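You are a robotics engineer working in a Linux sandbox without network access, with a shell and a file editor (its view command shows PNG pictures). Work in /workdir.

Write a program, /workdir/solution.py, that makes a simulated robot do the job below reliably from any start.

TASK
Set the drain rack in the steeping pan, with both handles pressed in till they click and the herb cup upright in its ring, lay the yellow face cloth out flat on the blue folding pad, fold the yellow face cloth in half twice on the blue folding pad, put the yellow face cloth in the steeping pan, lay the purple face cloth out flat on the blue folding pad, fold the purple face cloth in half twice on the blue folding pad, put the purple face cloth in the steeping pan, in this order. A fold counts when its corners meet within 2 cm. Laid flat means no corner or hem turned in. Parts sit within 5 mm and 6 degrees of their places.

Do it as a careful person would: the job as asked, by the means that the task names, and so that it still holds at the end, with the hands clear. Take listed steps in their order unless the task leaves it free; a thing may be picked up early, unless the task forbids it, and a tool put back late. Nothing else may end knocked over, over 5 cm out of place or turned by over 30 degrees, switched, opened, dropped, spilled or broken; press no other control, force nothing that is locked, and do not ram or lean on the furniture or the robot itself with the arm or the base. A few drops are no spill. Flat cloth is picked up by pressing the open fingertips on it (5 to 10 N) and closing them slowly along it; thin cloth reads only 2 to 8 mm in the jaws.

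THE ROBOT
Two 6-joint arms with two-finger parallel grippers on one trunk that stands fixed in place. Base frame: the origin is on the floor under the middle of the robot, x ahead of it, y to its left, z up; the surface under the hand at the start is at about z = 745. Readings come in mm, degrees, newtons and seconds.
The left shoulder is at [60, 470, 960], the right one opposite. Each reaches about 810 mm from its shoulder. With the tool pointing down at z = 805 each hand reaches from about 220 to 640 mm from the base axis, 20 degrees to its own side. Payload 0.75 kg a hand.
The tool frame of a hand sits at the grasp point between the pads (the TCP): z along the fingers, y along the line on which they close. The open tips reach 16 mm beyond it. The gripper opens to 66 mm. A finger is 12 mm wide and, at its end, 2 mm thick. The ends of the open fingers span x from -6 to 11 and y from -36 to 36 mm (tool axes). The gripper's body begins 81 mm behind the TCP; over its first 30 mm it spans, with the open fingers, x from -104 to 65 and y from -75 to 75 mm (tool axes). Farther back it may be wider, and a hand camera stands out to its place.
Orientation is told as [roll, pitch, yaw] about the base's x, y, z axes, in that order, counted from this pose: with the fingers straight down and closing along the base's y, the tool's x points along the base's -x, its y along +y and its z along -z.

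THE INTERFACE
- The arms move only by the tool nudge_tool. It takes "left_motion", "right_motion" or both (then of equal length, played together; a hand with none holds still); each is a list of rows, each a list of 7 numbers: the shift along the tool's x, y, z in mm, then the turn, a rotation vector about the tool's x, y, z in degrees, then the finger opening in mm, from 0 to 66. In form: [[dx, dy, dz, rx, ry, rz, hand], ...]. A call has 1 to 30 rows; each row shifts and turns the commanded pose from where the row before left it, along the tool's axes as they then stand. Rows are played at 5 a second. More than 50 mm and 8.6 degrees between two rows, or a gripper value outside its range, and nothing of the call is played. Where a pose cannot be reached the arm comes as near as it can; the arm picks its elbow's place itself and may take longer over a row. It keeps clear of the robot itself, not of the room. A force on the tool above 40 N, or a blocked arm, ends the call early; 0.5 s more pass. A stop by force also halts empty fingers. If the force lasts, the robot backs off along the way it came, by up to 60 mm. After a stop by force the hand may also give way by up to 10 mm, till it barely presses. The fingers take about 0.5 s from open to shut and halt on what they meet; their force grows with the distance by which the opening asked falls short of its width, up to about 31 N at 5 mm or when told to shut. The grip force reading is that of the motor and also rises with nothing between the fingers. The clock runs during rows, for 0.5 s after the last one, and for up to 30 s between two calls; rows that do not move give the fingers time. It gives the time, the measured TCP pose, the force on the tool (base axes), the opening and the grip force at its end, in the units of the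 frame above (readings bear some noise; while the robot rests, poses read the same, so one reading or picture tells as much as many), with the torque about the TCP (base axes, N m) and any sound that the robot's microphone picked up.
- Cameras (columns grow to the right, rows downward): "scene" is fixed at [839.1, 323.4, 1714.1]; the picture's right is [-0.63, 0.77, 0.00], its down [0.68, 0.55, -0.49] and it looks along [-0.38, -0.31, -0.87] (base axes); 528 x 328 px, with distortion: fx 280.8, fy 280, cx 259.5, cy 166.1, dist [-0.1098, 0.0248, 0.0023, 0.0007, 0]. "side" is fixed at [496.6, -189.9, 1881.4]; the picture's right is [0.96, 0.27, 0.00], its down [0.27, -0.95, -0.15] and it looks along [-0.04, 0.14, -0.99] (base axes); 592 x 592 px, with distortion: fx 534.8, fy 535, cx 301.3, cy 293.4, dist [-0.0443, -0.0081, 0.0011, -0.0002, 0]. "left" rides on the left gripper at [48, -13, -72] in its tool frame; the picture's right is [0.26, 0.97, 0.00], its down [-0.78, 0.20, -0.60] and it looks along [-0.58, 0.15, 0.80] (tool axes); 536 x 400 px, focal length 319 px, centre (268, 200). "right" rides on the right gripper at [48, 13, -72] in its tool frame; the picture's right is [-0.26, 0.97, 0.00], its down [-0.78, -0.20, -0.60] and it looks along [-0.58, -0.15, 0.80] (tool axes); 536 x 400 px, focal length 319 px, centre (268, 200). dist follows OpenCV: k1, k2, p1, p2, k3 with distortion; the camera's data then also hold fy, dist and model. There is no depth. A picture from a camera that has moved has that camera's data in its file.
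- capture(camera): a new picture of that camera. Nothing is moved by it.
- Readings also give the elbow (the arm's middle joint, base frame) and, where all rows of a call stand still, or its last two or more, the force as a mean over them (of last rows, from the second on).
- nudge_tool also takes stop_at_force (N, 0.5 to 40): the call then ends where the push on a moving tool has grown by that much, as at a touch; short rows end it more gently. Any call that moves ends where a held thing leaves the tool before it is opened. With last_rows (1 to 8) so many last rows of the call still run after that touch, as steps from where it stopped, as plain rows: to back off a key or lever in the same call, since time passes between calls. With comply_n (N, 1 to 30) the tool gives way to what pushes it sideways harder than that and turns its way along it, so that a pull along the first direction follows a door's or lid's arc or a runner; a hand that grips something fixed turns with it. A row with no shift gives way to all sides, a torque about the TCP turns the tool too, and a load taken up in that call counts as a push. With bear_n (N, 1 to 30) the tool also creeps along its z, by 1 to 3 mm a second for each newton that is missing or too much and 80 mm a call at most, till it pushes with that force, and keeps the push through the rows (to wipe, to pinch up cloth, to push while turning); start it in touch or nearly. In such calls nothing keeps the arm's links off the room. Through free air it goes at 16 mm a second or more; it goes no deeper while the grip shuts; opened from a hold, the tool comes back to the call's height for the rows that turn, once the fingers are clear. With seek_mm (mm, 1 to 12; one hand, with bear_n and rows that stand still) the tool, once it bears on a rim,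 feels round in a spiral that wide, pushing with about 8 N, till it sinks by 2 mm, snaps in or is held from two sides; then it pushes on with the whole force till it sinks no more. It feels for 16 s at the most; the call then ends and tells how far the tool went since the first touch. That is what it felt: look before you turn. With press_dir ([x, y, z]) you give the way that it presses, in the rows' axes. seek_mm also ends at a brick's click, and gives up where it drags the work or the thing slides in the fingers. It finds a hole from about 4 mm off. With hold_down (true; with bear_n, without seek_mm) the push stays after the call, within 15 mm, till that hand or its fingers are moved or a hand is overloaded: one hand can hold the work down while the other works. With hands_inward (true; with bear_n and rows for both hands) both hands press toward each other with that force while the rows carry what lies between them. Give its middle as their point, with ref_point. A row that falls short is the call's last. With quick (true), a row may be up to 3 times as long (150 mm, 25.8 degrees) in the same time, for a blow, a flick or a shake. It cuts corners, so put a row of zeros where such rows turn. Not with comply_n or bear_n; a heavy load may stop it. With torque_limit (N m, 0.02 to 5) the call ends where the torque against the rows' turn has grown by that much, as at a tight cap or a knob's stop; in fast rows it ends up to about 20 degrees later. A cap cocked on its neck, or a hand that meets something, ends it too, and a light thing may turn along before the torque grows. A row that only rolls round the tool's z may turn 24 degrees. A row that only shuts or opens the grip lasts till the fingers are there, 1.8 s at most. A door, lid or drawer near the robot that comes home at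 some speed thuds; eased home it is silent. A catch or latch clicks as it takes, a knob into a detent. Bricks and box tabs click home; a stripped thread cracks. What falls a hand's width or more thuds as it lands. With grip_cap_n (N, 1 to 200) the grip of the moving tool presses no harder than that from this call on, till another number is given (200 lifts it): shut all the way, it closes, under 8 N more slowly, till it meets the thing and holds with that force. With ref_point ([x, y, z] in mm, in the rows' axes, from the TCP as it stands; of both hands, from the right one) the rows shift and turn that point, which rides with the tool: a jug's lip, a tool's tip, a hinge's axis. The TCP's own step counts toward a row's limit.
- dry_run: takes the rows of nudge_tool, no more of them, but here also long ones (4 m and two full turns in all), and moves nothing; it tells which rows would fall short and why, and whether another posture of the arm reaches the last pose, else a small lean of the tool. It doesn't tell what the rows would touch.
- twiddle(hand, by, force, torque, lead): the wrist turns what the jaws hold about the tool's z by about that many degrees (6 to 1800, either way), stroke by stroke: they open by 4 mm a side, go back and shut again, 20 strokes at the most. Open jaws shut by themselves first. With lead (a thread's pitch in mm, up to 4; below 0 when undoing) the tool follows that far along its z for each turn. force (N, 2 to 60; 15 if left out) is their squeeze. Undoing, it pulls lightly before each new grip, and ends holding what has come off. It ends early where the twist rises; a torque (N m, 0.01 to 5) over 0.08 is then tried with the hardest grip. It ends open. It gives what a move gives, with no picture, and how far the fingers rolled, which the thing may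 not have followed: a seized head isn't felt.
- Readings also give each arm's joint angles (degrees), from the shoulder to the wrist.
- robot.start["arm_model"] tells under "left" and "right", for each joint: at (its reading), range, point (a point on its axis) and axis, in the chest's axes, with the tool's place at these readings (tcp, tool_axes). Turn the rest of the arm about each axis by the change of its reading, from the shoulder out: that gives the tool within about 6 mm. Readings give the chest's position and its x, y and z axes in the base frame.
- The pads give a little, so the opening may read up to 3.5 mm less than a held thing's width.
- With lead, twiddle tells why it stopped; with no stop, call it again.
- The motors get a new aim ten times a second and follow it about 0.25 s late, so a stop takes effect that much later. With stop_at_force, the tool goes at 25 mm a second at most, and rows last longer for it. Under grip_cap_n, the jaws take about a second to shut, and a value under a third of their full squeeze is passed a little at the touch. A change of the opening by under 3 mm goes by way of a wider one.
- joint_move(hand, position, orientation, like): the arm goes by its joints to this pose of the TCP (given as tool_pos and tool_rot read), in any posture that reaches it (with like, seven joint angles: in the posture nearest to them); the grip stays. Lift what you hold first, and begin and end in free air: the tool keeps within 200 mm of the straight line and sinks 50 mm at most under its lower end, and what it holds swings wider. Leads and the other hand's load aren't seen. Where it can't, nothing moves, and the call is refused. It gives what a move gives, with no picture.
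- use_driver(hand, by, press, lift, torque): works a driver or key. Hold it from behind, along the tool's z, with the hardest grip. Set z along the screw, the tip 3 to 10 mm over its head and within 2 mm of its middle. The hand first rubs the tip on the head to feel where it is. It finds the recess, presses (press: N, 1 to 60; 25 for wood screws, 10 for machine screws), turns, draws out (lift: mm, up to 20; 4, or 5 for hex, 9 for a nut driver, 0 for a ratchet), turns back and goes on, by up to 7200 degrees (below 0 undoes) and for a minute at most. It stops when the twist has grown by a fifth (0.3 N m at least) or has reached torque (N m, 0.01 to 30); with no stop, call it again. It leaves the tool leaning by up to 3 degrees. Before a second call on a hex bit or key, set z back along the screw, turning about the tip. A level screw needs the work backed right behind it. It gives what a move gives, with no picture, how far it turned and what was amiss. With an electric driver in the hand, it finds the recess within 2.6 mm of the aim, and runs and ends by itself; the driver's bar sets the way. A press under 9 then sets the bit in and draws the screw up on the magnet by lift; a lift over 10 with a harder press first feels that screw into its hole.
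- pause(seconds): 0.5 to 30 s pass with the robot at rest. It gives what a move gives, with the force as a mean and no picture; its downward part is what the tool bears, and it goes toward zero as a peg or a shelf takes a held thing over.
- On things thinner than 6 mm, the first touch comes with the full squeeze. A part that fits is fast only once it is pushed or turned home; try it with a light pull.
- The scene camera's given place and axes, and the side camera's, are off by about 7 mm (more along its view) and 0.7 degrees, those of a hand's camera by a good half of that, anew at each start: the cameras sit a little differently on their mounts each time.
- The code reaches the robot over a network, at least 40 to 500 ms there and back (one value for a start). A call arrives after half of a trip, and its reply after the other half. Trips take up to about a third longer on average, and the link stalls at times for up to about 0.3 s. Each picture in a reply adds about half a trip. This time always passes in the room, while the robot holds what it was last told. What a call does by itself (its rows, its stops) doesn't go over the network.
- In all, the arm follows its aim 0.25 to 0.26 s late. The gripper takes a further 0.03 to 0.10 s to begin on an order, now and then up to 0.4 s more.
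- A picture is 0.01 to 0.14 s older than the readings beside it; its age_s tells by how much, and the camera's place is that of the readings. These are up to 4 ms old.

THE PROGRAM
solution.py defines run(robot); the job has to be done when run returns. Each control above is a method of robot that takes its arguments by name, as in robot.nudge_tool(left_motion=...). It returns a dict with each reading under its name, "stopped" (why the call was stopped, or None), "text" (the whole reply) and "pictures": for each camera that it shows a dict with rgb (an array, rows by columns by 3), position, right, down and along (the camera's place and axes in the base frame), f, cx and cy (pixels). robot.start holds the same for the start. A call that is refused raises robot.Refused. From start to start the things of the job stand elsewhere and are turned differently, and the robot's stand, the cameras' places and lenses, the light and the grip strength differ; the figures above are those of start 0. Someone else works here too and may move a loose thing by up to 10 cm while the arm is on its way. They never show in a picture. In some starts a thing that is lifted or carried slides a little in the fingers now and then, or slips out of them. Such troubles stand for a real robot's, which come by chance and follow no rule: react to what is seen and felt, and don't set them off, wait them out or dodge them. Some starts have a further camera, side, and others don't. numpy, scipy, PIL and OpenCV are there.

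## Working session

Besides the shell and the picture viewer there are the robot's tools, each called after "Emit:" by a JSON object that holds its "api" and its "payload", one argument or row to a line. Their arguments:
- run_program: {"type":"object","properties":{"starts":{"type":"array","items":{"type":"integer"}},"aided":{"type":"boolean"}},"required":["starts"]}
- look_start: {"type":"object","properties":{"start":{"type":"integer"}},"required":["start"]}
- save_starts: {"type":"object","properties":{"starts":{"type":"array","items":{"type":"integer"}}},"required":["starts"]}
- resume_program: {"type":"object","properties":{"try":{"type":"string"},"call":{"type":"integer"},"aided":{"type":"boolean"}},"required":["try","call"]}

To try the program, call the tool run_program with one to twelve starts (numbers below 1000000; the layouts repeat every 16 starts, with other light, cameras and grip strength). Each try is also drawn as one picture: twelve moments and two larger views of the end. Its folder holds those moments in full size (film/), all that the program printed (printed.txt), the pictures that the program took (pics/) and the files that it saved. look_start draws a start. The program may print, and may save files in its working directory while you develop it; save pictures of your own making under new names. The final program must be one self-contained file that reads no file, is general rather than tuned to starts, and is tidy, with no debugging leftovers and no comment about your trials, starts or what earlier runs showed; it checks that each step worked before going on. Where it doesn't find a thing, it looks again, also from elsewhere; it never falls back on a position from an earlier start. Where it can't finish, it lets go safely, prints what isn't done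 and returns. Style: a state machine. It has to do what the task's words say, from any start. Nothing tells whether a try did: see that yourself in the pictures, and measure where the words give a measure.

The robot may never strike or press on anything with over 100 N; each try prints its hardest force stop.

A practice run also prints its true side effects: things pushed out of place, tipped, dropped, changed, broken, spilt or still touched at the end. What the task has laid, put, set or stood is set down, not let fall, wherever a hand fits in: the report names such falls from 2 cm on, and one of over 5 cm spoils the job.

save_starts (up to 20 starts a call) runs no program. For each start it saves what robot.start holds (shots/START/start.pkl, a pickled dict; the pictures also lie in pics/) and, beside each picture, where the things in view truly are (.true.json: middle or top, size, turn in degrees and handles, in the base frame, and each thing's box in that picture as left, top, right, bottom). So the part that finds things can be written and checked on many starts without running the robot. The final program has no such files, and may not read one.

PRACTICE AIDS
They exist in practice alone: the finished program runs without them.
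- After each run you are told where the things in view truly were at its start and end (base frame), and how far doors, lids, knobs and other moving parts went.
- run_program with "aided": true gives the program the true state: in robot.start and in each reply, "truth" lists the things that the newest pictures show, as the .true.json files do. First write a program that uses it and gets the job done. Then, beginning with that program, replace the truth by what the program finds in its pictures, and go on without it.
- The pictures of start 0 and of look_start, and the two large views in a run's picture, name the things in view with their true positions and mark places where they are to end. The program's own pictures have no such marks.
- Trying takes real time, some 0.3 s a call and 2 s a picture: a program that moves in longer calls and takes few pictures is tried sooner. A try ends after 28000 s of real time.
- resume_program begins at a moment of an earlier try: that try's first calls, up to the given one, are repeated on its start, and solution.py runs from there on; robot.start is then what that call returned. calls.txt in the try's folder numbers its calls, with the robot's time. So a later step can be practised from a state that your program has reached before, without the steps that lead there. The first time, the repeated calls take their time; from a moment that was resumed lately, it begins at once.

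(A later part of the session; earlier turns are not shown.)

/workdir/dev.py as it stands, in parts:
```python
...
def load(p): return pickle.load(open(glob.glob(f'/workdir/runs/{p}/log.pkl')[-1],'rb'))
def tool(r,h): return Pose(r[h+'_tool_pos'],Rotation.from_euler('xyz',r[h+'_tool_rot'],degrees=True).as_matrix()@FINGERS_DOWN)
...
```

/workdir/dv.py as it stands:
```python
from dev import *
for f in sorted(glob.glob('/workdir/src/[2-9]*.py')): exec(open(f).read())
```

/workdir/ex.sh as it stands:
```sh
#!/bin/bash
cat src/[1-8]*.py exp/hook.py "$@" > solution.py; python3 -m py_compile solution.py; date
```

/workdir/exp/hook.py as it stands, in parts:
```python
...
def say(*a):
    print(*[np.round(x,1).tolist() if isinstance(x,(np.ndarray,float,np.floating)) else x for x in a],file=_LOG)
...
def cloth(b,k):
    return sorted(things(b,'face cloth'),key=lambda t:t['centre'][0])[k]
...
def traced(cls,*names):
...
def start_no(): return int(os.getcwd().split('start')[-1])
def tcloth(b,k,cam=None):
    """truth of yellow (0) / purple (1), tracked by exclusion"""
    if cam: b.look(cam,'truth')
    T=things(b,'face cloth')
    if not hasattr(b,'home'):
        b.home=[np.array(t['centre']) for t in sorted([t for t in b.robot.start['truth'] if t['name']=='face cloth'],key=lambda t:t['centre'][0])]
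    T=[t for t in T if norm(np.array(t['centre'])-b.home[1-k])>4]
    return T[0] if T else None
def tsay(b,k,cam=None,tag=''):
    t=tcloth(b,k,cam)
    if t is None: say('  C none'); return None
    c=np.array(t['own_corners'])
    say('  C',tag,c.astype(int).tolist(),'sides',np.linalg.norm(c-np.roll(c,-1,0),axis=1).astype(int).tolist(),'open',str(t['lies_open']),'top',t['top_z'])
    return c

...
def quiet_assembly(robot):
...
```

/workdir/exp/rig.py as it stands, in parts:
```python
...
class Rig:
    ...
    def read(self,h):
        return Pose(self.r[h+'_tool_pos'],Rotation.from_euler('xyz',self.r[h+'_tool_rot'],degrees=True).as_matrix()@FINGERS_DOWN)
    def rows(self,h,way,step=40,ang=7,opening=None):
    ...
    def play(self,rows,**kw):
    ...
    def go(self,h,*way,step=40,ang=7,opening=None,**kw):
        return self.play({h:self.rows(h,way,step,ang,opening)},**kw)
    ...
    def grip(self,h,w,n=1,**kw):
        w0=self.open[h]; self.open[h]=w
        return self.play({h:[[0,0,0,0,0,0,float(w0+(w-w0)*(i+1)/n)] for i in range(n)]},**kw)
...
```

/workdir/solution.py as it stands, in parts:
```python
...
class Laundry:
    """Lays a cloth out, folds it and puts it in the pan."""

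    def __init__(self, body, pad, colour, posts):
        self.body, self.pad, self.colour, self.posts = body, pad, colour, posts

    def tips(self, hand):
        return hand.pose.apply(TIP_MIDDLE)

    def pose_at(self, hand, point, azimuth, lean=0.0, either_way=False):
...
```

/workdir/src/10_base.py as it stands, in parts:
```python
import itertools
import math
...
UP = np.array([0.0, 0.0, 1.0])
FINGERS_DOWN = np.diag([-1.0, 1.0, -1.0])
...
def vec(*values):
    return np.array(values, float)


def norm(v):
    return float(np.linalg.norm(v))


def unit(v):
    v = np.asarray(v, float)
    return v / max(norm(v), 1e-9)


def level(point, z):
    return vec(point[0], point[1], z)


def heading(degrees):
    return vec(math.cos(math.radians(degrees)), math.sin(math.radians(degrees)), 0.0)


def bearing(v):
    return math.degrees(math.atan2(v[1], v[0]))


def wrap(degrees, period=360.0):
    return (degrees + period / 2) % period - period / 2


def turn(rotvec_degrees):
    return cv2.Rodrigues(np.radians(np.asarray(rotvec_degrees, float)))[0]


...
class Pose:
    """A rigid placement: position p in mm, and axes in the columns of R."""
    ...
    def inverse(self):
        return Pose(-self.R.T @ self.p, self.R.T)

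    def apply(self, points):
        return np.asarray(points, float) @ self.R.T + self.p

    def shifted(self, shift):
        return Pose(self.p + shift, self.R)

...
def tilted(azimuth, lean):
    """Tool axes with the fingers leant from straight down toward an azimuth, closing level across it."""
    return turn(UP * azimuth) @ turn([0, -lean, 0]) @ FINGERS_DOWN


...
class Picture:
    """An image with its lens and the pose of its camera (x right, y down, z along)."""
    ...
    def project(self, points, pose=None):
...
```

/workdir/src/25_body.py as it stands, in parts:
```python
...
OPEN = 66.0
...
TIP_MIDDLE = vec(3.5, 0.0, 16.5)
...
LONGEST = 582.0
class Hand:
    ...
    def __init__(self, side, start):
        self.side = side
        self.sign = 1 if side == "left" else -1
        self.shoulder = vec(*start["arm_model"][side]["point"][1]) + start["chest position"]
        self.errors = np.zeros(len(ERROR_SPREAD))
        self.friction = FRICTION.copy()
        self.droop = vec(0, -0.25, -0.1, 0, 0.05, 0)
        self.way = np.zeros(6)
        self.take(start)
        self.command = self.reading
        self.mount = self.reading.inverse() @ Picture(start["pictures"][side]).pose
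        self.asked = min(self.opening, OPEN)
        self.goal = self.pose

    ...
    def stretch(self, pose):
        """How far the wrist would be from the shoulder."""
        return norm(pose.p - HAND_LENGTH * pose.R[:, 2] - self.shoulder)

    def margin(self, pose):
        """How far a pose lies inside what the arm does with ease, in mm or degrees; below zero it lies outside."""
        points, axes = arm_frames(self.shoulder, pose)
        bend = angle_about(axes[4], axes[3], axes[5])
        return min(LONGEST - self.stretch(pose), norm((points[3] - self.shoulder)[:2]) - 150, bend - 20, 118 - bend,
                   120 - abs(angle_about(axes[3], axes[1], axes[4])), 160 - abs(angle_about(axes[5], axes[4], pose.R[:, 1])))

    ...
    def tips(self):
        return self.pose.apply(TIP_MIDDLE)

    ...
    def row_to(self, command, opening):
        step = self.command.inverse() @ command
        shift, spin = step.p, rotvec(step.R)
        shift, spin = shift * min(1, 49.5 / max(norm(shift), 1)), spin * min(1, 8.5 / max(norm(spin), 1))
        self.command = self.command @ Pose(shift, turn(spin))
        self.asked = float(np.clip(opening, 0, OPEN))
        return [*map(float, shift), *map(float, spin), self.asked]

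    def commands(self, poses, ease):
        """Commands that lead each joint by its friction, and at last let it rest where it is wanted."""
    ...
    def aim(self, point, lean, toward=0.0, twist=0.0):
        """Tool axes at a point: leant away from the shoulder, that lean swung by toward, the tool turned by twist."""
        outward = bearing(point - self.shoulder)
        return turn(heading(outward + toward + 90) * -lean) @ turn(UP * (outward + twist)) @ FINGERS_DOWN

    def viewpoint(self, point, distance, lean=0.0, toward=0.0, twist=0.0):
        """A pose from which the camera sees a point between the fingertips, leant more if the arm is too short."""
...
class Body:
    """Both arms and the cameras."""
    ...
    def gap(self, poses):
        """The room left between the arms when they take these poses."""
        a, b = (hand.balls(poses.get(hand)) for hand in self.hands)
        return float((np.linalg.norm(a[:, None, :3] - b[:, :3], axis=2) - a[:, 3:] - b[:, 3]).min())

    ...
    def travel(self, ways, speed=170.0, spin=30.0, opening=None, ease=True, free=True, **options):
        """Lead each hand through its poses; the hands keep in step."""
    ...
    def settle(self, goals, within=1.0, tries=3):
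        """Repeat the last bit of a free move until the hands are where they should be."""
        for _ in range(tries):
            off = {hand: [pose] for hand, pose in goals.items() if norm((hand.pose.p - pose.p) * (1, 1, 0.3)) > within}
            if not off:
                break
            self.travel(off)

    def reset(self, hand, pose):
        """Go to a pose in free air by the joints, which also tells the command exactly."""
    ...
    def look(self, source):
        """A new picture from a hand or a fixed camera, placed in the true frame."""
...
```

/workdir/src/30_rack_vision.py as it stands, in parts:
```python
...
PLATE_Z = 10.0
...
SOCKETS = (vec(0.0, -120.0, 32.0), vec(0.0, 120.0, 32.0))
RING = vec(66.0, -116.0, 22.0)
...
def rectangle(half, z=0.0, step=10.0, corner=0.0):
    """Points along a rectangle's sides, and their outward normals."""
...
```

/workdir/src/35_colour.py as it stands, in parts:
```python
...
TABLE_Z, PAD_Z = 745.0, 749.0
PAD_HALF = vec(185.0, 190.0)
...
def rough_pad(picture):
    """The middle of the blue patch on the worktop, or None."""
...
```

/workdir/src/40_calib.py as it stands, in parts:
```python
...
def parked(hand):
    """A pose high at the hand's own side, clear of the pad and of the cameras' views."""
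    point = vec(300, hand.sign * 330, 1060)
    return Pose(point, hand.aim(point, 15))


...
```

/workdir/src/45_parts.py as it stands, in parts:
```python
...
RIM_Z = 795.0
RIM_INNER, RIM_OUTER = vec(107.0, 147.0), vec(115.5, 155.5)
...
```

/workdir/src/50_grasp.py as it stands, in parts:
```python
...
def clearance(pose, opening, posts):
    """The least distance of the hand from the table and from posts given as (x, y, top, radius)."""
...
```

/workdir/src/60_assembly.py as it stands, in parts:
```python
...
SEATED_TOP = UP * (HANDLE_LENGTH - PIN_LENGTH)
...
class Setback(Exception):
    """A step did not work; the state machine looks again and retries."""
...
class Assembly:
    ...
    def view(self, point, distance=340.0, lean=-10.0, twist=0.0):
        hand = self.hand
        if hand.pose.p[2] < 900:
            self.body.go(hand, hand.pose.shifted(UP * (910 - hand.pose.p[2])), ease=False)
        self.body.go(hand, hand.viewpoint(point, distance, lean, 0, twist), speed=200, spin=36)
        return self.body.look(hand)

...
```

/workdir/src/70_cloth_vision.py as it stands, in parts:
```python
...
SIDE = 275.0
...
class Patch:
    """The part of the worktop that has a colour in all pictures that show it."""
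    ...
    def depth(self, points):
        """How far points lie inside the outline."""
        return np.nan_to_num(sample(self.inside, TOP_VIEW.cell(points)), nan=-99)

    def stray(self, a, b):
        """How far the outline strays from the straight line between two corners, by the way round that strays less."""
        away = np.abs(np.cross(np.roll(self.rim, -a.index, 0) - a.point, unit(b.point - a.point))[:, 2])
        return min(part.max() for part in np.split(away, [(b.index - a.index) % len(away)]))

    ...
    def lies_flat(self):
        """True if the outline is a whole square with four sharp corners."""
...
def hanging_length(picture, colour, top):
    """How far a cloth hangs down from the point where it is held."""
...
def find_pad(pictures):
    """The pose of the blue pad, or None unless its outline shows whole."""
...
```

View /workdir/tmp/a.png

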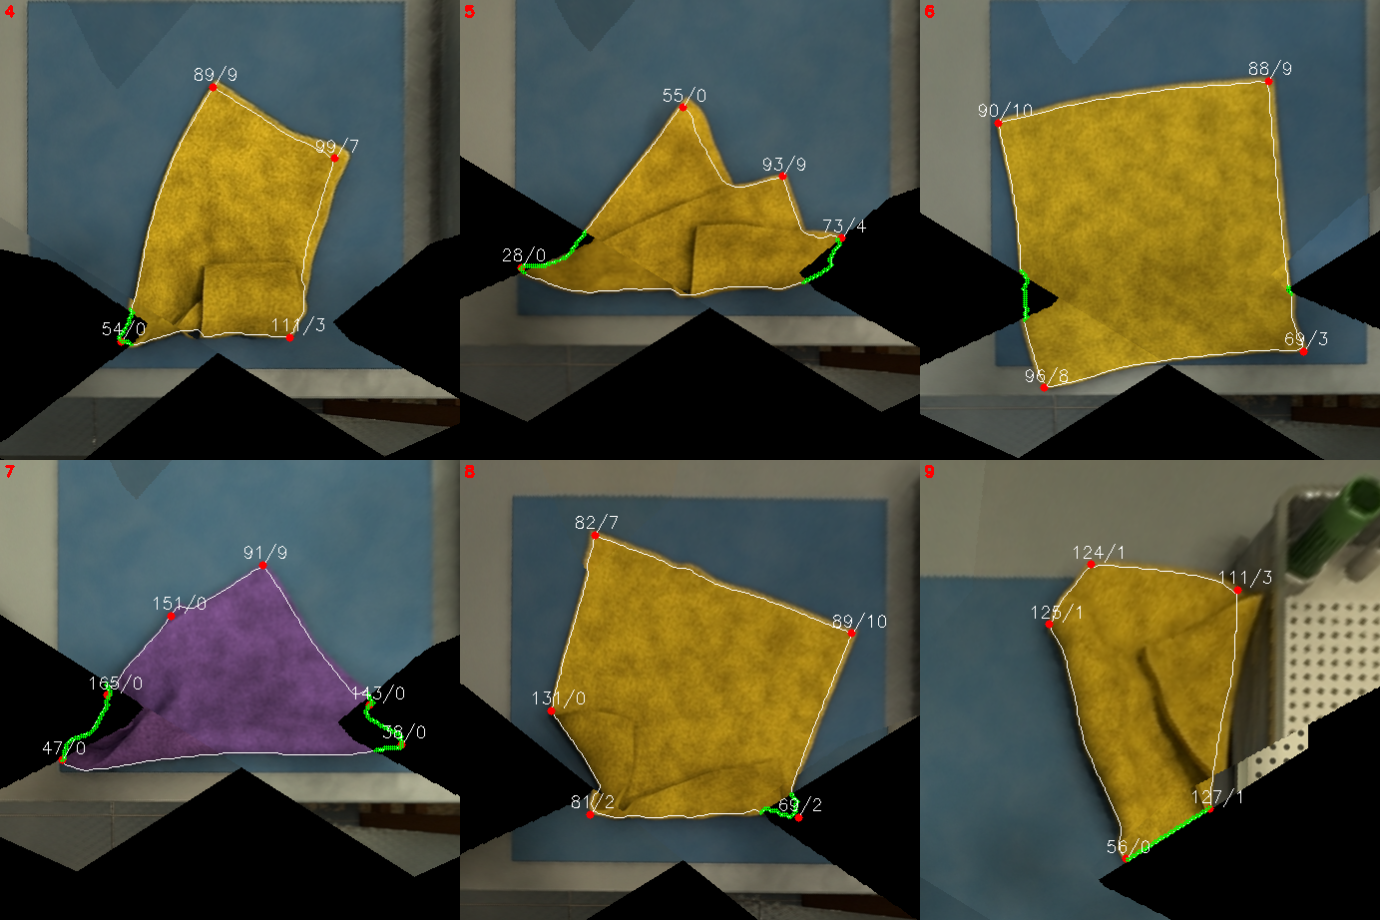

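```bash
cd /workdir; cat > src/75_cloth.py <<'E'


# ---------------------------------------------------------------- pinching and carrying a cloth

LAYER = 3.2


def at_tips(point, R):
    return Pose(point - R @ TIP_MIDDLE, R)


def holding(hand, point, azimuth, lean=10.0):
    """The shut fingertips at a point, leant away from the shoulder by at least so much and as far as reach asks."""
    twist = wrap(azimuth - bearing(point - hand.shoulder))
    steepest = min(38 + 0.4 * max(point[2] - PAD_Z - 10, 0), 68)
    while True:
        pose = at_tips(point, hand.aim(point, lean, 0, twist))
        if hand.stretch(pose) < LONGEST - 20 or lean >= steepest:
            return pose
        lean += 2


def holds(hand):
    return hand.asked < 1 and hand.opening > 0.7


class Pinch:
    """Where a hand's open fingertips go down on a cloth, and where they shut: the inner one stays, the outer one sweeps."""

    def __init__(self, hand, patch, corner, azimuth, span, rim, layers):
        closing, across = heading(azimuth + 90), heading(azimuth)
        near = patch.cells[np.linalg.norm(patch.cells - corner.point, axis=1) < 56]
        footing = np.min([patch.depth(near + side * span / 2 * closing + edge * across) for side in (-1, 1) for edge in (-5, 5)], 0)
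        spot = near[np.argmax(2 * np.minimum(footing, rim) - np.linalg.norm(near - corner.point, axis=1))]
        sweep = float(np.clip(1.5 * closing @ corner.outward, -1, 1))
        self.hand, self.corner, self.azimuth, self.span = hand, corner, azimuth, span
        self.spot = level(spot, PAD_Z + LAYER * layers * (1 if rim > 0 else 0.5))
        self.grip = self.spot - sweep * span / 2 * closing
        roll = turn(across * -sweep * (0 if rim > 0 else math.degrees(LAYER * layers / span)))
        options = []
        for lean in range(-20, 39, 4):
            R = roll @ tilted(azimuth, lean)
            strain = max(hand.stretch(at_tips(point, R)) for point in (self.spot, self.grip)) - LONGEST
            options.append((0.25 * abs(lean - 12) + 0.5 * max(strain + 40, 0) + 20 * max(strain + 4, 0), lean, R))
        self.cost, self.lean, self.R = min(options, key=lambda option: option[0])
        self.pose = at_tips(self.spot, self.R)


class Laundry:
    """Lays a cloth out, folds it and puts it in the pan."""

    span, rim, press = 36.0, 5.0, 6.0

    def __init__(self, body, pad, colour, rack, posts):
        self.body, self.pad, self.colour, self.rack, self.posts = body, pad, colour, rack, posts
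        self.place, self.patch, self.hung = None, None, 0.0
        self.hangs, self.best, self.idle = 0, 0.0, 0

    def rough_place(self):
        patch = Patch([self.body.look(name) for name in self.body.fixed[-1:]], self.colour, 765)
        return patch.middle if patch.found else None

    def inspect(self):
        """Look from above until the cloth's whole outline has been seen."""
        body, pictures = self.body, []
        target = self.rough_place() if self.place is None else self.place
        for attempt in range(4):
            if target is None:
                break
            near = [hand for hand in body.hands if norm((target - hand.shoulder)[:2]) < 800]
            ways = {hand: [parked(hand)] for hand in body.hands}
            for hand in near:
                ways[hand] = [hand.viewpoint(level(target, PAD_Z), 480 if len(near) > 1 else 400, 14, 0, (0, 25, -25, 0)[attempt])]
            body.travel(ways, speed=220, spin=38, opening=OPEN)
            pictures += [body.look(hand) for hand in near]
            patch = Patch(pictures, self.colour)
            if patch.found and (len(patch.unseen) < 6 or attempt == 3):
                self.patch, self.place = patch, patch.middle
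                return patch
            target = (patch.middle + patch.unseen.mean(0)) / 2 if patch.found else self.rough_place()
        self.place = None
        raise Setback(f"the {self.colour} cloth was not seen")

    def pinches(self, hand, corner, liking, span=None, rim=None, layers=1):
        """The pinches that a hand can make at a corner, the best first."""
        outward, plans = bearing(corner.point - hand.shoulder), []
        if norm((corner.point - hand.shoulder)[:2]) > 740:
            return []
        for twist in range(-100, 101, 10):
            plan = Pinch(hand, self.patch, corner, outward + twist, span or self.span, self.rim if rim is None else rim, layers)
            plan.cost += liking(plan.azimuth) + 0.05 * abs(twist)
            if plan.cost < 200 and hand.margin(plan.pose) > 0 and clearance(plan.pose.shifted(UP * 12), plan.span, self.posts) > -4:
                plans.append(plan)
        return sorted(plans, key=lambda plan: plan.cost)

    def pinch_pair(self, left, right):
        """Pinches at two corners for both hands at once, closing across the line between them; None if there are none."""
        toward = bearing(right.point - left.point)
        plans = [self.pinches(hand, corner, lambda azimuth: 0.5 * abs(wrap(azimuth - wish)))[:8]
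                 for hand, corner, wish in zip(self.body.hands, (left, right), (toward, toward + 180))]
        for pair in sorted(itertools.product(*plans), key=lambda pair: pair[0].cost + pair[1].cost):
            if self.body.gap({plan.hand: plan.pose for plan in pair}) > 20:
                return pair
        return None

    def pinch(self, *plans):
        """Press the open fingertips on the cloth, shut them slowly, and lift a little."""
        body = self.body
        high = 6 if self.patch.area > 0.45 * SIDE ** 2 else 14
        ways = {hand: [parked(hand)] * 2 for hand in body.hands}
        ways.update({plan.hand: [plan.pose.shifted(UP * 70), plan.pose.shifted(UP * (high + 14))] for plan in plans})
        body.travel(ways, speed=200, spin=38, opening=plans[0].span)
        body.travel({plan.hand: [plan.pose.shifted(UP * high)] for plan in plans}, speed=60, free=False)
        tracks = {}
        for plan in plans:
            hand = plan.hand
            ground = (0 if np.all(np.abs(self.pad.inverse().apply(plan.spot)[:2]) < PAD_HALF) else TABLE_Z - PAD_Z)
            top = max(ground, hand.tips[2] - plan.spot[2] - high - 2)
            push = UP * top - self.press * (UP + 0.7 * unit((plan.spot - hand.shoulder) * (1, 1, 0)))
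            push -= (hand.tips - plan.spot) * (0.5, 0.5, 0) * (top <= 0)
            shares = [0, 0, 0, *np.linspace(0, 1, 9)[1:], 1, 1]
            poses = [at_tips(plan.spot + share * (plan.grip - plan.spot) + push - UP * 0.1 * k, plan.R) for k, share in enumerate(shares)]
            tracks[hand] = [hand.row_to(command, plan.span * (1 - share)) for command, share in zip(hand.commands(poses, False), shares)]
        if body.play(tracks):
            body.grip(tracks, 0, 1.0)
        self.shut_at = {plan.hand: plan.hand.tips for plan in plans}
        body.travel({plan.hand: [plan.hand.pose.shifted(UP * 22)] for plan in plans}, speed=70, free=False, ease=False)
        if not all(holds(plan.hand) for plan in plans):
            raise Setback("the pinch caught no cloth")

    def carry(self, ways, **options):
        """Move with the cloth; a stop that leaves it in the fingers is tried once more."""
        if self.body.travel(ways, **options) and all(map(holds, ways)):
            ahead = min(int(np.argmin([norm(pose.p - hand.pose.p) for pose in way])) for hand, way in ways.items())
            self.body.travel({hand: way[ahead:] for hand, way in ways.items()}, **dict(options, speed=70, spin=20))
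        if not all(map(holds, ways)):
            raise Setback("the cloth slipped out of the fingers")

    def let_go(self, *hands):
        body = self.body
        body.play({hand: [hand.row_to(hand.command.shifted(UP * 0.2), width) for width in (10, 22, 34, 44)] for hand in hands})
        body.travel({hand: [hand.pose.shifted(UP * 30), hand.pose.shifted(UP * 100)] for hand in hands}, speed=130, ease=False)

    def recover(self):
        """After a setback: lower whatever is still held onto the pad, and let go."""
        held = {hand: level(hand.tips, PAD_Z + 25) for hand in self.body.hands if holds(hand)}
        ways = {hand: [holding(hand, point, bearing(point - hand.shoulder))] for hand, point in held.items() if hand.tips[2] > point[2] + 15}
        if ways:
            self.body.travel(ways, speed=120, free=False)
        low = [hand for hand in self.body.hands if hand.tips[2] < PAD_Z + 120 or hand.asked < 20]
        if low:
            self.let_go(*low)
        self.place, self.hung = self.place if not held else np.mean(list(held.values()), 0), 0.0

    # ---- laying it out

    def hang(self):
        """Let the cloth hang from one corner and trail it out over the pad."""
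        body, options = self.body, []
        for corner in self.patch.corners:
            far = norm(corner.point - self.patch.middle)
            for hand in body.hands:
                plans = self.pinches(hand, corner, lambda azimuth: 0.15 * abs(wrap(azimuth + 90 - bearing(corner.outward), 180)))
                if plans:
                    keen = 60 * corner.neatness + 0.3 * far - 0.2 * corner.angle - 0.4 * plans[0].cost + self.dice.uniform(0, 12 * self.idle)
                    if self.hung:
                        keen += 0.2 * norm(corner.point - self.dropped)
                    options.append((keen, len(options), plans[0]))
        if not options:
            raise Setback(f"the {self.colour} cloth is out of reach")
        plan = max(options)[2]
        hand, other = plan.hand, body.other(plan.hand)
        self.pinch(plan)
        way, azimuth = vec(0, hand.sign, 0), -hand.sign * (15, 85)[self.hangs % 2]
        end = vec(self.pad.p[0] - 40, self.pad.p[1] + 45 + 190 * hand.sign, PAD_Z + 12)
        top = vec(end[0], hand.sign * 20, PAD_Z + 420)
        self.hangs += 1
        self.carry({hand: [hand.pose.shifted(UP * 80), holding(hand, level(hand.tips, PAD_Z + 330), azimuth, 35), holding(hand, top, azimuth, 45)]},
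                   speed=220, spin=38)
        body.go(other, other.viewpoint(top - UP * 250, 480, 38), speed=220, spin=38, opening=OPEN)
        self.hung = self.measure(hand, other)
        start = level(end - way * min(self.hung + 70, 330), PAD_Z + self.hung + 20)
        end = level(start + way * (self.hung + 70), end[2])
        body.go(other, parked(other), speed=220, spin=38)
        self.carry({hand: [holding(hand, start, azimuth, 30), holding(hand, end - 30 * way + UP * 12, azimuth, 20), holding(hand, end, azimuth, 20)]},
                   speed=150)
        self.let_go(hand)
        self.place, self.dropped = end - way * self.hung / 2, end

    def measure(self, hand, other):
        return float(np.clip(hanging_length(self.body.look(other), self.colour, hand.tips), 120, 390))

    def choose_pair(self):
        """The two pinches that are most likely to be at the ends of one hem."""
        patch, options = self.patch, []
        for left, right in itertools.permutations(patch.corners, 2):
            length, slant = norm(left.point - right.point), abs(wrap(bearing(left.point - right.point) - 90))
            if 0.72 * SIDE < length < 1.24 * SIDE and slant < 105:
                score = left.neatness + right.neatness + math.exp(-((length - SIDE) / 35) ** 2) + math.exp(-(patch.stray(left, right) / 30) ** 2)
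                nearer = np.cross(left.point - right.point, patch.middle - left.point)[2] < 0
                options.append((score - slant / 130 + 0.3 * nearer, len(options), left, right))
        for score, _, left, right in sorted(options, reverse=True)[:5]:
            pair = self.pinch_pair(left, right) if score > 0.6 else None
            if pair:
                return pair
        return None

    def spread(self, pair):
        """Lift the cloth by two corners, and draw it onto the pad from the far side."""
        left, right = (plan.corner.point for plan in pair)
        width = norm(pair[0].grip - pair[1].grip)
        inset = np.mean([abs(np.cross(unit(left - right), plan.grip - left)[2]) for plan in pair])
        neat = min(plan.corner.neatness for plan in pair) > 0.4
        middle = self.pad.p[1] + np.clip(-self.pad.p[1], -20, 20) if neat else self.pad.p[1] + 40
        near = self.pad.p[0] - PAD_HALF[0] + 25 + inset
        self.pinch(*pair)

        def both(x, height, lean):
            return [holding(hand, vec(x, middle + hand.sign * width / 2, PAD_Z + height), -hand.sign * 90, lean) for hand in self.body.hands]

        drop = SIDE - inset
        self.carry(dict(zip(self.body.hands, zip([hand.pose.shifted(UP * 50) for hand in self.body.hands],
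                                                 both(440, drop + 70, 35), both(near + drop + 55, drop + 25, 35)))), speed=190, spin=36)
        self.carry(dict(zip(self.body.hands, zip(both(near + 30, 28, 20), both(near, 10, 20)))), speed=130)
        self.let_go(*self.body.hands)
        self.place, self.hung = vec(near - inset + SIDE / 2, middle, PAD_Z), 0.0

    def on_pad(self, margin=0.0):
        return np.all(np.abs(self.pad.inverse().apply(self.patch.rim)[:, :2]) < PAD_HALF - margin)

    def work_open(self):
        """One more move toward a flat cloth."""
        share = self.patch.area / SIDE ** 2
        self.idle = 0 if share > self.best + 0.04 else self.idle + 1
        self.best = max(self.best, share)
        ready = self.hung > 1.12 * SIDE or (not self.hung and share > 0.56 and self.idle < 3)
        pair = self.choose_pair() if ready else None
        if pair:
            self.spread(pair)
        else:
            self.best = 0.0 if self.idle >= 3 else self.best
            self.hang()

    # ---- folding it

    def swing_over(self, plans, targets, azimuths):
        """Carry pinched edges in an arch to their targets, set them down and let go."""
        ways = {}
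        for plan, target, azimuth in zip(plans, targets, azimuths):
            start = level(plan.hand.tips, target[2])
            ways[plan.hand] = [holding(plan.hand, start + (target - start) * (1 - math.cos(angle)) / 2 + UP * self.arch * norm(target - start) / 2 * math.sin(angle),
                                       plan.azimuth + wrap(azimuth - plan.azimuth) * angle / math.pi, 18)
                               for angle in np.radians([35, 65, 90, 115, 140, 162, 180])]
        self.carry(ways, speed=90, spin=30, free=False)
        self.body.settle({hand: way[-1] for hand, way in ways.items()}, 2.5, 1)
        self.let_go(*ways)

    arch, beyond = 0.85, (0.0, 0.0)

    def fold_once(self):
        """Lay the far hem on the near one."""
        near_right, far_right, far_left, near_left = self.patch.quad()
        pair = self.pinch_pair(far_left, far_right)
        if pair is None:
            raise Setback("the far corners are out of reach")
        self.pinch(*pair)
        targets = []
        for plan, near in zip(pair, (near_left, near_right)):
            along = unit(near.point - plan.corner.point)
            way = norm(near.point - plan.corner.point) - 2 * (plan.grip - plan.corner.point) @ along + self.beyond[0]
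            targets.append(level(plan.grip + way * along, PAD_Z + 2 * LAYER + 6))
        toward = bearing(near_right.point - near_left.point)
        self.swing_over(pair, targets, [toward + np.clip(wrap(toward + turned - plan.azimuth), -15, 15) + turned for plan, turned in zip(pair, (0, 180))])
        self.place = np.mean([corner.point for corner in (near_left, near_right)] + [self.patch.middle], 0)

    def edge_between(self, a, b):
        """The middle of an edge, in the form of a corner."""
        edge = copy.copy(a)
        edge.point = (a.point + b.point) / 2
        edge.outward = unit(np.cross(b.point - a.point, UP))
        return edge

    end_span, end_rim = 40.0, -6.0

    def fold_twice(self):
        """Lay one end of the strip on the other."""
        near_right, far_right, far_left, near_left = self.patch.quad()
        ends, options = (self.edge_between(near_right, far_right), self.edge_between(far_left, near_left)), []
        for hand in self.body.hands:
            for end, other in (ends, ends[::-1]):
                def liking(azimuth):
                    return 1.5 * abs(wrap(azimuth + 90 - bearing(end.outward), 180))
                for plan in self.pinches(hand, end, liking, self.end_span, self.end_rim, 2)[:1]:
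                    along = unit(other.point - end.point)
                    way = norm(other.point - end.point) - 2 * (plan.grip - end.point) @ along + self.beyond[1]
                    target = level(plan.grip + way * along, PAD_Z + 4 * LAYER + 8)
                    strain = max(norm((target - hand.shoulder)[:2]) - 600, 0)
                    options.append((plan.cost + strain + 0.1 * target[1], len(options), plan, target))
        if not options:
            raise Setback("the ends of the folded cloth are out of reach")
        _, _, plan, target = min(options)
        self.pinch(plan)
        square = bearing(target - plan.grip) + 90
        self.swing_over([plan], [target], [plan.azimuth + wrap(square - plan.azimuth, 180)])
        self.place = (target + self.patch.middle) / 2

    # ---- putting it in the pan

    stow_span, stow_rim = 50.0, -8.0

    def stow(self, side, below):
        """Take the folded cloth by an edge and lay it on the rack."""
        hand, quad = self.body.right, self.patch.quad()
        edge = self.edge_between(quad[side], quad[(side + 1) % 4])
        plans = self.pinches(hand, edge, lambda azimuth: 1.5 * abs(wrap(azimuth + 90 - bearing(edge.outward), 180)), self.stow_span, self.stow_rim, 4)
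        if not plans:
            raise Setback("the folded cloth is out of reach")
        plan = plans[0]
        self.pinch(plan)
        drop = SIDE / 2 - abs((plan.grip - edge.point) @ edge.outward)
        way = self.rack.R[:, 0] * np.sign(self.rack.R[1, 0] * edge.outward[1] + 1e-9)
        azimuth = plan.azimuth + wrap(bearing(way) + 90 - plan.azimuth, 180)
        floor = level(self.rack.p, PAD_Z + PLATE_Z + below)
        high = max(PAD_Z + drop + 110, floor[2] + drop + 30)
        first, last = floor - way * (SIDE / 4 + 12), floor + way * (drop - SIDE / 4) + UP * (4 * LAYER + 6)
        self.carry({hand: [holding(hand, level(hand.tips - edge.outward * 40, PAD_Z + drop), plan.azimuth),
                           holding(hand, level(hand.tips - edge.outward * 60, high), plan.azimuth),
                           holding(hand, level(first, high), azimuth, 0), holding(hand, first + UP * (drop + 10), azimuth, 0)]}, speed=110)
        self.carry({hand: [holding(hand, first + (last - first) * 0.55 + UP * 0.6 * drop, azimuth, 0), holding(hand, last, azimuth, 0)]},
                   speed=70, free=False)
        self.let_go(hand)
        self.place = floor
E
sed -i 's/^import itertools/import copy\nimport itertools/' src/10_base.py
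sed -i 's/        self.hangs, self.best, self.idle = 0, 0.0, 0/        self.hangs, self.best, self.idle, self.dice = 0, 0.0, 0, np.random.default_rng(0)/' src/75_cloth.py
cat exp/rig.py | head -70
```

```text
import pickle, time, json
class Rig:
    def __init__(self, robot):
        self.robot=robot; self.r=robot.start; self.log=[]; self.n=0
        self.cmd={h:self.read(h) for h in ('left','right')}
        self.open={h:min(66,self.r[h+'_opening']) for h in self.cmd}
    def read(self,h):
        return Pose(self.r[h+'_tool_pos'],Rotation.from_euler('xyz',self.r[h+'_tool_rot'],degrees=True).as_matrix()@FINGERS_DOWN)
    def rows(self,h,way,step=40,ang=7,opening=None):
        out=[]; cur=self.cmd[h]
        if opening is not None: self.open[h]=opening
        for T in way:
            n=max(1,math.ceil(max(norm(T.p-cur.p)/step,norm(rotvec(cur.R.T@T.R))/ang)))
            a=cur
            for i in range(1,n+1):
                b=a.toward(T,i/n); d=cur.inverse()@b
                out.append([*map(float,d.p),*map(float,rotvec(d.R)),float(self.open[h])]); cur=b
        self.cmd[h]=cur
        return out
    def play(self,rows,**kw):
        n=max(len(v) for v in rows.values())
        for h in rows: rows[h]=rows[h]+[[0,0,0,0,0,0,rows[h][-1][6]]]*(n-len(rows[h]))
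        for i in range(0,n,30):
            t=time.time()
            self.r=self.robot.nudge_tool(**{h+'_motion':v[i:i+30] for h,v in rows.items()},**kw)
            self.n+=1
            if self.r['stopped']:
                print('STOP',self.r['stopped'])
                for h in rows: self.cmd[h]=self.read(h)
                break
        if 'bear_n' in kw:
            for h in rows: self.cmd[h]=self.read(h)
        return self.r
    def go(self,h,*way,step=40,ang=7,opening=None,**kw):
        return self.play({h:self.rows(h,way,step,ang,opening)},**kw)
    def both(self,L,R,step=40,ang=7,**kw):
        n=max(1,*[math.ceil(max(norm(T.p-self.cmd[h].p)/step,norm(rotvec(self.cmd[h].R.T@T.R))/ang)) for h,T in (('left',L),('right',R))])
        rows={h:self.rows(h,[self.cmd[h].toward(T,(i+1)/n) for i in range(n)],49.9,8.59) for h,T in (('left',L),('right',R))}
        return self.play(rows,**kw)
    def fix(self,h,T,n=2):
        for i in range(n):
            m=self.read(h); c=self.cmd[h]
            self.go(h,Pose(c.p+0.8*(T.p-m.p),turn(0.8*rotvec(T.R@m.R.T))@c.R))
    def grip(self,h,w,n=1,**kw):
        w0=self.open[h]; self.open[h]=w
        return self.play({h:[[0,0,0,0,0,0,float(w0+(w-w0)*(i+1)/n)] for i in range(n)]},**kw)
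    def snap(self,cam,tag=''):
        c=self.robot.capture(camera=cam); self.n+=1
        e=dict(tag=tag,cam=cam,pic=c['pictures'][cam],r={k:v for k,v in self.r.items() if k!='pictures'},truth=c.get('truth'),cmd={h:(T.p,T.R) for h,T in self.cmd.items()})
        self.log.append(e); pickle.dump(self.log,open('log.pkl','wb'))
        return Picture(e['pic'])
    def say(self,h,tag=''):
        r=self.r
        print(f"[{self.n}] {tag} t={r['clock']} {h} pos={r[h+'_tool_pos']} cmd={np.round(self.cmd[h].p,1)} rot={r[h+'_tool_rot']} F={r[h+'_ft_force']} open={r[h+'_opening']} ff={r[h+'_finger_force']}", [l for l in r['text'].split('\n') if not l.startswith(('left_','right_','chest','clock','right joints','left joints'))])
    def things(self,name):
        return [t for t in self.r['truth'] if t['name']==name]
SH={'left':vec(60,470,960),'right':vec(60,-470,960)}
def reachable(h,T): return norm(T.p-200*T.R[:,2]-SH[h])
```

```bash
cd /workdir; python3 - <<'E'
p='src/75_cloth.py'; s=open(p).read()
s=s.replace('''    steepest = min(38''','''    lean = min(lean, 0.28 * (norm((point - hand.shoulder)[:2]) - 200))
    steepest = min(38''')
open(p,'w').write(s)
E
cat > fake.py <<'E'
from dv import *
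import pickle
class Fake:
    """kinematic stand-in: perfect arms, a scripted flat polygon for the cloth"""
    class Refused(Exception): pass
    def __init__(s,pad,colour='yellow'):
        s.start=pickle.load(open('/workdir/shots/0/start.pkl','rb')); s.pad=vec(*pad,PAD_Z); s.colour=colour; s.poly=None; s.t=0; s.n=0
        s.T={h:tool(s.start,h) for h in('left','right')}; s.o={h:66. for h in s.T}
        s.mount={h:s.T[h].inverse()@Picture(s.start['pictures'][h]).pose for h in s.T}; s.body=None; s.stat={}; s.posts=[]
    def reply(s):
        r={'stopped':None,'text':'','clock':s.t}
        for h,T in s.T.items():
            r[h+'_tool_pos']=T.p.tolist(); r[h+'_tool_rot']=Rotation.from_matrix(T.R@FINGERS_DOWN).as_euler('xyz',degrees=True).tolist(); r[h+'_opening']=max(s.o[h],3); r[h+'_ft_force']=[0,0,0]; r[h+'_finger_force']=0
        return r
    def note(s,k,v): 
        if v<s.stat.get(k,(1e9,))[0]: s.stat[k]=(round(v),s.n)
    def nudge_tool(s,**kw):
        s.n+=1; rows={h:kw[h+'_motion'] for h in s.T if h+'_motion' in kw}; n={len(r) for r in rows.values()}; assert len(n)==1 and max(n)<=30,n
        for i in range(max(n)):
            for h,r in rows.items():
                assert np.isfinite(r[i]).all() and 0<=r[i][6]<=66
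                s.T[h]=s.T[h]@Pose(r[i][:3],turn(r[i][3:6])); s.o[h]=r[i][6]
            H={hand:s.T[hand.side] for hand in s.body.hands}
            for hand in H: hand.opening=s.o[hand.side]
            s.note('gap',s.body.gap(H))
            for hand,T in H.items():
                s.note('margin',hand.margin(T)); s.note('clear',clearance(T.shifted(UP*24),s.o[hand.side],[(x,y,z+24,r) for x,y,z,r in s.posts]))
        s.t+=0.2*max(n)+0.8; return s.reply()
    def joint_move(s,hand,position,orientation,**k):
        s.T[hand]=Pose(position,Rotation.from_euler('xyz',orientation,degrees=True).as_matrix()@FINGERS_DOWN); return s.reply()
    def capture(s,camera):
        d=dict(s.start['pictures'][camera]); s.t+=0.4
        if camera in s.T:
            P=s.T[camera]@s.mount[camera]; d.update(position=P.p,right=P.R[:,0],down=P.R[:,1],along=P.R[:,2])
        p=Picture(d); im=np.full(p.rgb.shape,110,np.uint8)
        def fill(poly,c):
            poly=np.array(poly,float); poly=np.vstack([np.linspace(a,b,12) for a,b in zip(poly,np.roll(poly,-1,0))])
            cv2.fillPoly(im,[(np.clip(p.project(np.column_stack([poly,np.full(len(poly),751)])),-4000,4000)*8).astype(np.int32)],c,shift=3)
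        fill([s.pad[:2]+PAD_HALF*k for k in((1,1),(1,-1),(-1,-1),(-1,1))],(50,90,120))
        if s.poly is not None: fill(s.poly,(170,135,15) if s.colour=='yellow' else (100,55,115))
        d['rgb']=im; return {'pictures':{camera:d},'text':''}
def setup(pad,colour='yellow'):
    f=Fake(pad,colour); b=Body(f); f.body=b
    for h in b.hands: h.friction*=0.01; h.droop*=0; h.learn=lambda:None; b.reset(h,parked(h))
    rack=Pose(f.pad+vec(50,-335,0),turn(UP*90)); 
    posts=[(*rack.apply(s+SEATED_TOP),14) for s in SOCKETS]+[(*rack.apply(RING+UP*46),18)]+[(*p,5) for p in rack.apply(rectangle(RIM_INNER+4,RIM_Z-PAD_Z,8)[0])]
    f.posts=posts
    return f,b,Laundry(b,Pose(f.pad,np.eye(3)),colour,rack,posts)
def rect(x,y,w,h,a=0): return [(vec(x,y,0)+turn(UP*a)@vec(i*w/2,j*h/2,0))[:2] for i,j in((-1,-1),(1,-1),(1,1),(-1,1))]
E
cat > tmp/f1.py <<'E'
from fake import *
import time
op=Laundry.pinch
def pin(self,*plans):
    self.desc=' '.join(f'{p.hand.side[0]}{p.spot[:2].astype(int).tolist()}az{p.azimuth:.0f}l{p.lean}' for p in plans); op(self,*plans)
Laundry.pinch=pin
for pad in((495,5),(445,55),(445,-95)):
    f,b,W=setup(pad); px,py=pad; my=py+np.clip(-py,-20,20); nx=px-160
    def do(name,poly,fn):
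        f.poly=poly; f.stat={}; t=f.t; t0=time.time(); W.place=vec(*np.mean(poly,0),749); W.desc=''; n=f.n
        try: W.inspect(); t1=f.t; fn()
        except Setback as e: print('SETBACK',e)
        print(pad,name,f'{t1-t:.0f}+{f.t-t1:.0f}s cpu{time.time()-t0:.1f}',len(W.patch.unseen),W.desc,{k:(v[0],v[1]-n) for k,v in f.stat.items()})
    W.measure=lambda a,b:350
    do('crumple',rect(350,360,110,180,20),W.hang)
    W.hung=0; do('purple',rect(660,440,100,220,-30),W.hang)
    y=py+235; x=px-40
    W.hung=350; do('kite',[(x,y+20),(x-60,y-270),(x,y-350),(x+70,y-260)],W.work_open)
    do('flap',[(nx,py+190),(nx,py-120),(nx+110,py-180),(nx+240,py+60)],W.work_open)
    do('square',rect(nx+137,my,275,275,5),W.work_open)
    do('fold1',rect(nx+137,my,275,275,0),W.fold_once)
    do('fold2',rect(nx+69,my,137,275,0),W.fold_twice)
    for side in range(4): do(f'stow{side}',rect(nx+69,my-69,137,137,0),lambda:W.stow(side,0))
E
timeout 500 ./py tmp/f1.py
```

```text
(495, 5) crumple 2+30s cpu0.5 0 l[406, 306]az-115l12 {'gap': (190, 9), 'margin': (-72, 1), 'clear': (6, 4)}
(495, 5) purple 2+28s cpu0.4 1 l[590, 378]az-71l12 {'gap': (181, 9), 'margin': (-5, 10), 'clear': (6, 4)}
(495, 5) kite 3+22s cpu0.4 0 l[456, 246]az-99l12 r[418, -28]az73l12 {'gap': (96, 2), 'margin': (-6, 8), 'clear': (6, 4)}
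(495, 5) flap 3+22s cpu0.4 0 l[550, 58]az-78l36 r[430, -154]az58l12 {'gap': (60, 7), 'margin': (1, 7), 'clear': (2, 4)}
(495, 5) square 3+21s cpu0.4 0 l[346, 118]az-83l12 r[370, -136]az98l12 {'gap': (70, 1), 'margin': (0, 7), 'clear': (8, 4)}
(495, 5) fold1 3+19s cpu0.4 0 l[586, 122]az-71l36 r[588, -124]az71l36 {'gap': (53, 6), 'margin': (5, 7), 'clear': (-2, 4)}
(495, 5) fold2 3+18s cpu0.4 0 l[404, 122]az-4l12 {'gap': (69, 1), 'margin': (9, 4), 'clear': (5, 4)}
(495, 5) stow0 4+23s cpu0.3 0 r[404, -120]az4l12 {'gap': (179, 1), 'margin': (4, 4), 'clear': (5, 4)}
(495, 5) stow1 4+24s cpu0.3 0 r[454, -70]az84l24 {'gap': (180, 1), 'margin': (20, 6), 'clear': (4, 4)}
(495, 5) stow2 4+25s cpu0.4 0 r[404, -20]az4l32 {'gap': (180, 1), 'margin': (32, 6), 'clear': (3, 4)}
(495, 5) stow3 4+24s cpu0.3 0 r[354, -70]az86l12 {'gap': (180, 1), 'margin': (7, 4), 'clear': (5, 4)}
(445, 55) crumple 2+30s cpu0.4 0 l[406, 306]az-115l12 {'gap': (219, 9), 'margin': (-72, 1), 'clear': (6, 4)}
(445, 55) purple 2+28s cpu0.4 1 l[590, 378]az-71l12 {'gap': (204, 9), 'margin': (-12, 10), 'clear': (6, 4)}
(445, 55) kite 3+21s cpu0.4 0 l[406, 296]az-106l12 r[370, 20]az80l16 {'gap': (107, 2), 'margin': (-14, 7), 'clear': (6, 4)}
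(445, 55) flap 3+22s cpu0.4 0 l[500, 116]az-107l20 r[380, -104]az66l12 {'gap': (81, 7), 'margin': (-7, 7), 'clear': (6, 4)}
(445, 55) square 3+21s cpu0.4 0 l[296, 152]az-85l12 r[318, -100]az96l12 {'gap': (72, 3), 'margin': (-7, 7), 'clear': (8, 4)}
(445, 55) fold1 3+18s cpu0.4 0 l[536, 162]az-91l16 r[538, -92]az87l32 {'gap': (72, 6), 'margin': (-3, 7), 'clear': (-4, 4)}
(445, 55) fold2 3+18s cpu0.4 0 l[354, 158]az-6l12 {'gap': (98, 1), 'margin': (1, 4), 'clear': (5, 4)}
(445, 55) stow0 4+23s cpu0.3 0 r[354, -84]az1l12 {'gap': (181, 1), 'margin': (3, 4), 'clear': (-1, 4)}
(445, 55) stow1 4+25s cpu0.4 0 r[404, -34]az90l20 {'gap': (204, 1), 'margin': (-6, 6), 'clear': (4, 4)}
(445, 55) stow2 5+25s cpu0.4 0 r[356, 16]az-0l36 {'gap': (183, 2), 'margin': (15, 1), 'clear': (2, 4)}
(445, 55) stow3 4+24s cpu0.4 0 r[304, -34]az92l12 {'gap': (203, 2), 'margin': (-6, 6), 'clear': (5, 4)}
(445, -95) crumple 2+31s cpu0.5 0 l[406, 306]az-115l12 {'gap': (99, 9), 'margin': (-72, 1), 'clear': (6, 4)}
(445, -95) purple 3+29s cpu0.4 1 l[590, 378]az-71l12 {'gap': (102, 9), 'margin': (-12, 7), 'clear': (6, 4)}
(445, -95) kite 3+21s cpu0.4 0 l[406, 148]az-103l12 r[370, -130]az80l12 {'gap': (100, 3), 'margin': (-11, 7), 'clear': (6, 4)}
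(445, -95) flap 6+22s cpu0.6 0 l[496, -42]az-77l36 r[380, -254]az60l12 {'gap': (62, 8), 'margin': (-9, 9), 'clear': (3, 5)}
(445, -95) square 3+21s cpu0.4 0 l[296, 42]az-83l12 r[320, -212]az96l12 {'gap': (74, 2), 'margin': (-10, 8), 'clear': (8, 4)}
(445, -95) fold1 3+19s cpu0.4 0 l[536, 50]az-79l36 r[538, -200]az87l12 {'gap': (65, 6), 'margin': (-6, 7), 'clear': (5, 4)}
(445, -95) fold2 3+19s cpu0.4 0 r[354, 46]az1l36 {'gap': (89, 1), 'margin': (0, 7), 'clear': (2, 4)}
(445, -95) stow0 3+24s cpu0.3 0 r[350, -194]az22l12 {'gap': (195, 1), 'margin': (-1, 4), 'clear': (5, 4)}
(445, -95) stow1 4+25s cpu0.4 0 r[404, -146]az92l12 {'gap': (195, 1), 'margin': (-18, 10), 'clear': (5, 4)}
(445, -95) stow2 6+25s cpu0.4 0 r[352, -94]az3l12 {'gap': (195, 1), 'margin': (-10, 1), 'clear': (5, 4)}
(445, -95) stow3 4+23s cpu0.3 0 r[304, -146]az75l12 {'gap': (195, 1), 'margin': (-1, 4), 'clear': (5, 4)}
```

```bash
cd /workdir; python3 - <<'E'
p='src/75_cloth.py'; s=open(p).read()
s=s.replace('''                ways[hand] = [hand.viewpoint(level(target, PAD_Z), 480 if len(near) > 1 else 400, 14, 0, (0, 25, -25, 0)[attempt])]
''','''                lean = np.clip((norm((target - hand.shoulder)[:2]) - 520) / 7, -28, 14)
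                ways[hand] = [hand.viewpoint(level(target, PAD_Z), 480 if len(near) > 1 else 400, lean, 0, (0, 25, -25, 0)[attempt])]
''')
open(p,'w').write(s)
import pickle
print(pickle.load(open('shots/0/start.pkl','rb'))['arm_model']['left']['range'])
E
cat > exp/c3.py <<'E'
import traceback
traced(Laundry,'hang','spread','fold_once','fold_twice','stow','recover')
K={'yellow':0,'purple':1}
_pinch=Laundry.pinch
def pinch2(self,*plans):
    b=self.body
    try: _pinch(self,*plans)
    finally:
        for p in plans:
            h=p.hand; say('  P',h.side[0],'corner',p.corner.point[:2].astype(int),int(p.corner.angle),'spot',p.spot[:2].astype(int),'az',int(p.azimuth),'rel',int(wrap(p.azimuth+90-bearing(p.corner.outward),180)),'lean',p.lean,'off',self.shut_at[h]-p.grip,'F',self.F.get(h),'jaw',h.opening)
            b.look(h,'pinched')
        tsay(b,K[self.colour],None,'pinched')
Laundry.pinch=pinch2
_play=Body.play
def play2(self,rows,**o):
    r=_play(self,rows,**o)
    if len(next(iter(rows.values())))==13 and all(h.asked<1 for h in rows) and hasattr(self,'W'): self.W.F={h:h.force.round() for h in rows}
    return r
Body.play=play2
_lg=Laundry.let_go
def lg2(self,*hands):
    b=self.body
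    if b.tag in('fold_once','fold_twice','stow','spread'):
        for h in hands: b.look(h,b.tag+' end'); say('  E',h.side[0],h.tips,'err',h.pose.p-h.goal.p,h.opening)
        tsay(b,K[self.colour],None,'held')
    _lg(self,*hands)
Laundry.let_go=lg2
_me=Laundry.measure
def me2(self,hand,other):
    a=_me(self,hand,other); b=self.body
    if start_no()%2:
        rows=[[*map(float,hand.command.R.T@vec(x,0,z)),0,0,0,0] for x,z in((0,-80),(0,80),(0,-80),(0,80),(-70,0),(70,0),(-70,0),(70,0),(0,0),(0,0),(0,0))]
        b.play({hand:rows},quick=True); c=_me(self,hand,other); say('  hung',a,'shaken',c,hand.opening); return c
    say('  hung',a,hand.opening); return a
Laundry.measure=me2
def insp(W,tag):
    b=W.body; b.tag=tag; p=W.inspect(); b.tag=''; q=p.quad()
    say(f'I [{b.robot.n}]',tag,'area',int(100*p.area/SIDE**2),'flat',p.lies_flat(),'unseen',len(p.unseen),q and [c.point[:2].astype(int).tolist() for c in q],q and [int(10*c.neatness) for c in q]); tsay(b,K[W.colour])
    return p
def attempt(W,f,*a):
    try: f(*a); return True
    except Setback as e: W.recover(); return False
def do_cloth(b,pad,A,colour,below):
    n=start_no(); W=b.W=Laundry(b,pad,colour,A.rack,A.posts()); W.F={}
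    W.span=(36,30,42)[n%3]; W.end_rim=(-6,5)[(n//2+K[colour])%2]; say('== cloth',colour,'span',W.span,'end_rim',W.end_rim)
    for k in range(10):
        p=insp(W,'open')
        if p.lies_flat() and W.on_pad(-8): break
        attempt(W,W.work_open)
    else: say('NOT FLAT'); return False
    say('FLAT after',k)
    for k in range(2):
        if attempt(W,W.fold_once): break
        insp(W,'again')
    insp(W,'fold1')
    for k in range(2):
        if attempt(W,W.fold_twice): break
        insp(W,'again')
    insp(W,'fold2')
    side=(n+K[colour])%4; say('side',side)
    for k in range(2):
        if attempt(W,W.stow,side,below): break
        insp(W,'again')
    b.tag='stowed'; A.view(A.rack.p,330,-15); tsay(b,K[colour],None,'stowed'); b.tag=''
    b.home[K[colour]]=np.array(tcloth(b,K[colour])['centre'])
    return True
def run(robot):
    try:
        b,A=quiet_assembly(robot); b.tag=''
        rough=rough_pad(b.look('scene'))
        b.travel({h:[h.viewpoint(rough,520,12)] for h in b.hands},speed=220,spin=38,opening=OPEN)
        pad=find_pad([b.look(h) for h in b.hands]); say('pad',pad and pad.p); pad=pad or Pose(rough,np.eye(3))
        if do_cloth(b,pad,A,'yellow',0): do_cloth(b,pad,A,'purple',14)
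    except Exception: say(traceback.format_exc()[-700:])
E
timeout 500 ./py tmp/f1.py | grep -v "stow[013]" | cut -c1-170 | head -9; ./ex.sh exp/c3.py
```

```text
[[-175.0, 175.0], [-104.0, 70.0], [0.0, 0.0], [2.0, 178.0], [-175.0, 175.0], [-105.0, 126.0], [-175.0, 175.0]]
(495, 5) crumple 3+30s cpu0.5 0 l[294, 414]az68l12 {'gap': (190, 9), 'margin': (-5, 9), 'clear': (6, 4)}
(495, 5) purple 2+28s cpu0.4 1 l[590, 378]az-71l12 {'gap': (181, 9), 'margin': (-5, 10), 'clear': (6, 4)}
(495, 5) kite 4+22s cpu0.4 0 l[456, 248]az-99l12 r[418, -28]az73l12 {'gap': (99, 3), 'margin': (-6, 8), 'clear': (6, 4)}
(495, 5) flap 3+22s cpu0.4 0 l[548, 58]az-78l36 r[430, -154]az58l12 {'gap': (59, 7), 'margin': (1, 7), 'clear': (2, 4)}
(495, 5) square 3+21s cpu0.4 0 l[346, 118]az-83l12 r[370, -136]az98l12 {'gap': (69, 1), 'margin': (0, 7), 'clear': (8, 4)}
(495, 5) fold1 3+19s cpu0.4 0 l[586, 122]az-71l36 r[588, -124]az71l36 {'gap': (53, 6), 'margin': (5, 7), 'clear': (-2, 4)}
(495, 5) fold2 3+18s cpu0.4 0 l[404, 122]az-4l12 {'gap': (60, 1), 'margin': (9, 4), 'clear': (5, 4)}
(495, 5) stow2 4+25s cpu0.4 0 r[404, -20]az4l32 {'gap': (115, 1), 'margin': (22, 1), 'clear': (3, 4)}
(445, 55) crumple 3+30s cpu0.4 0 l[294, 414]az68l12 {'gap': (219, 9), 'margin': (-12, 7), 'clear': (6, 4)}
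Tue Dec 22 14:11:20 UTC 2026
```

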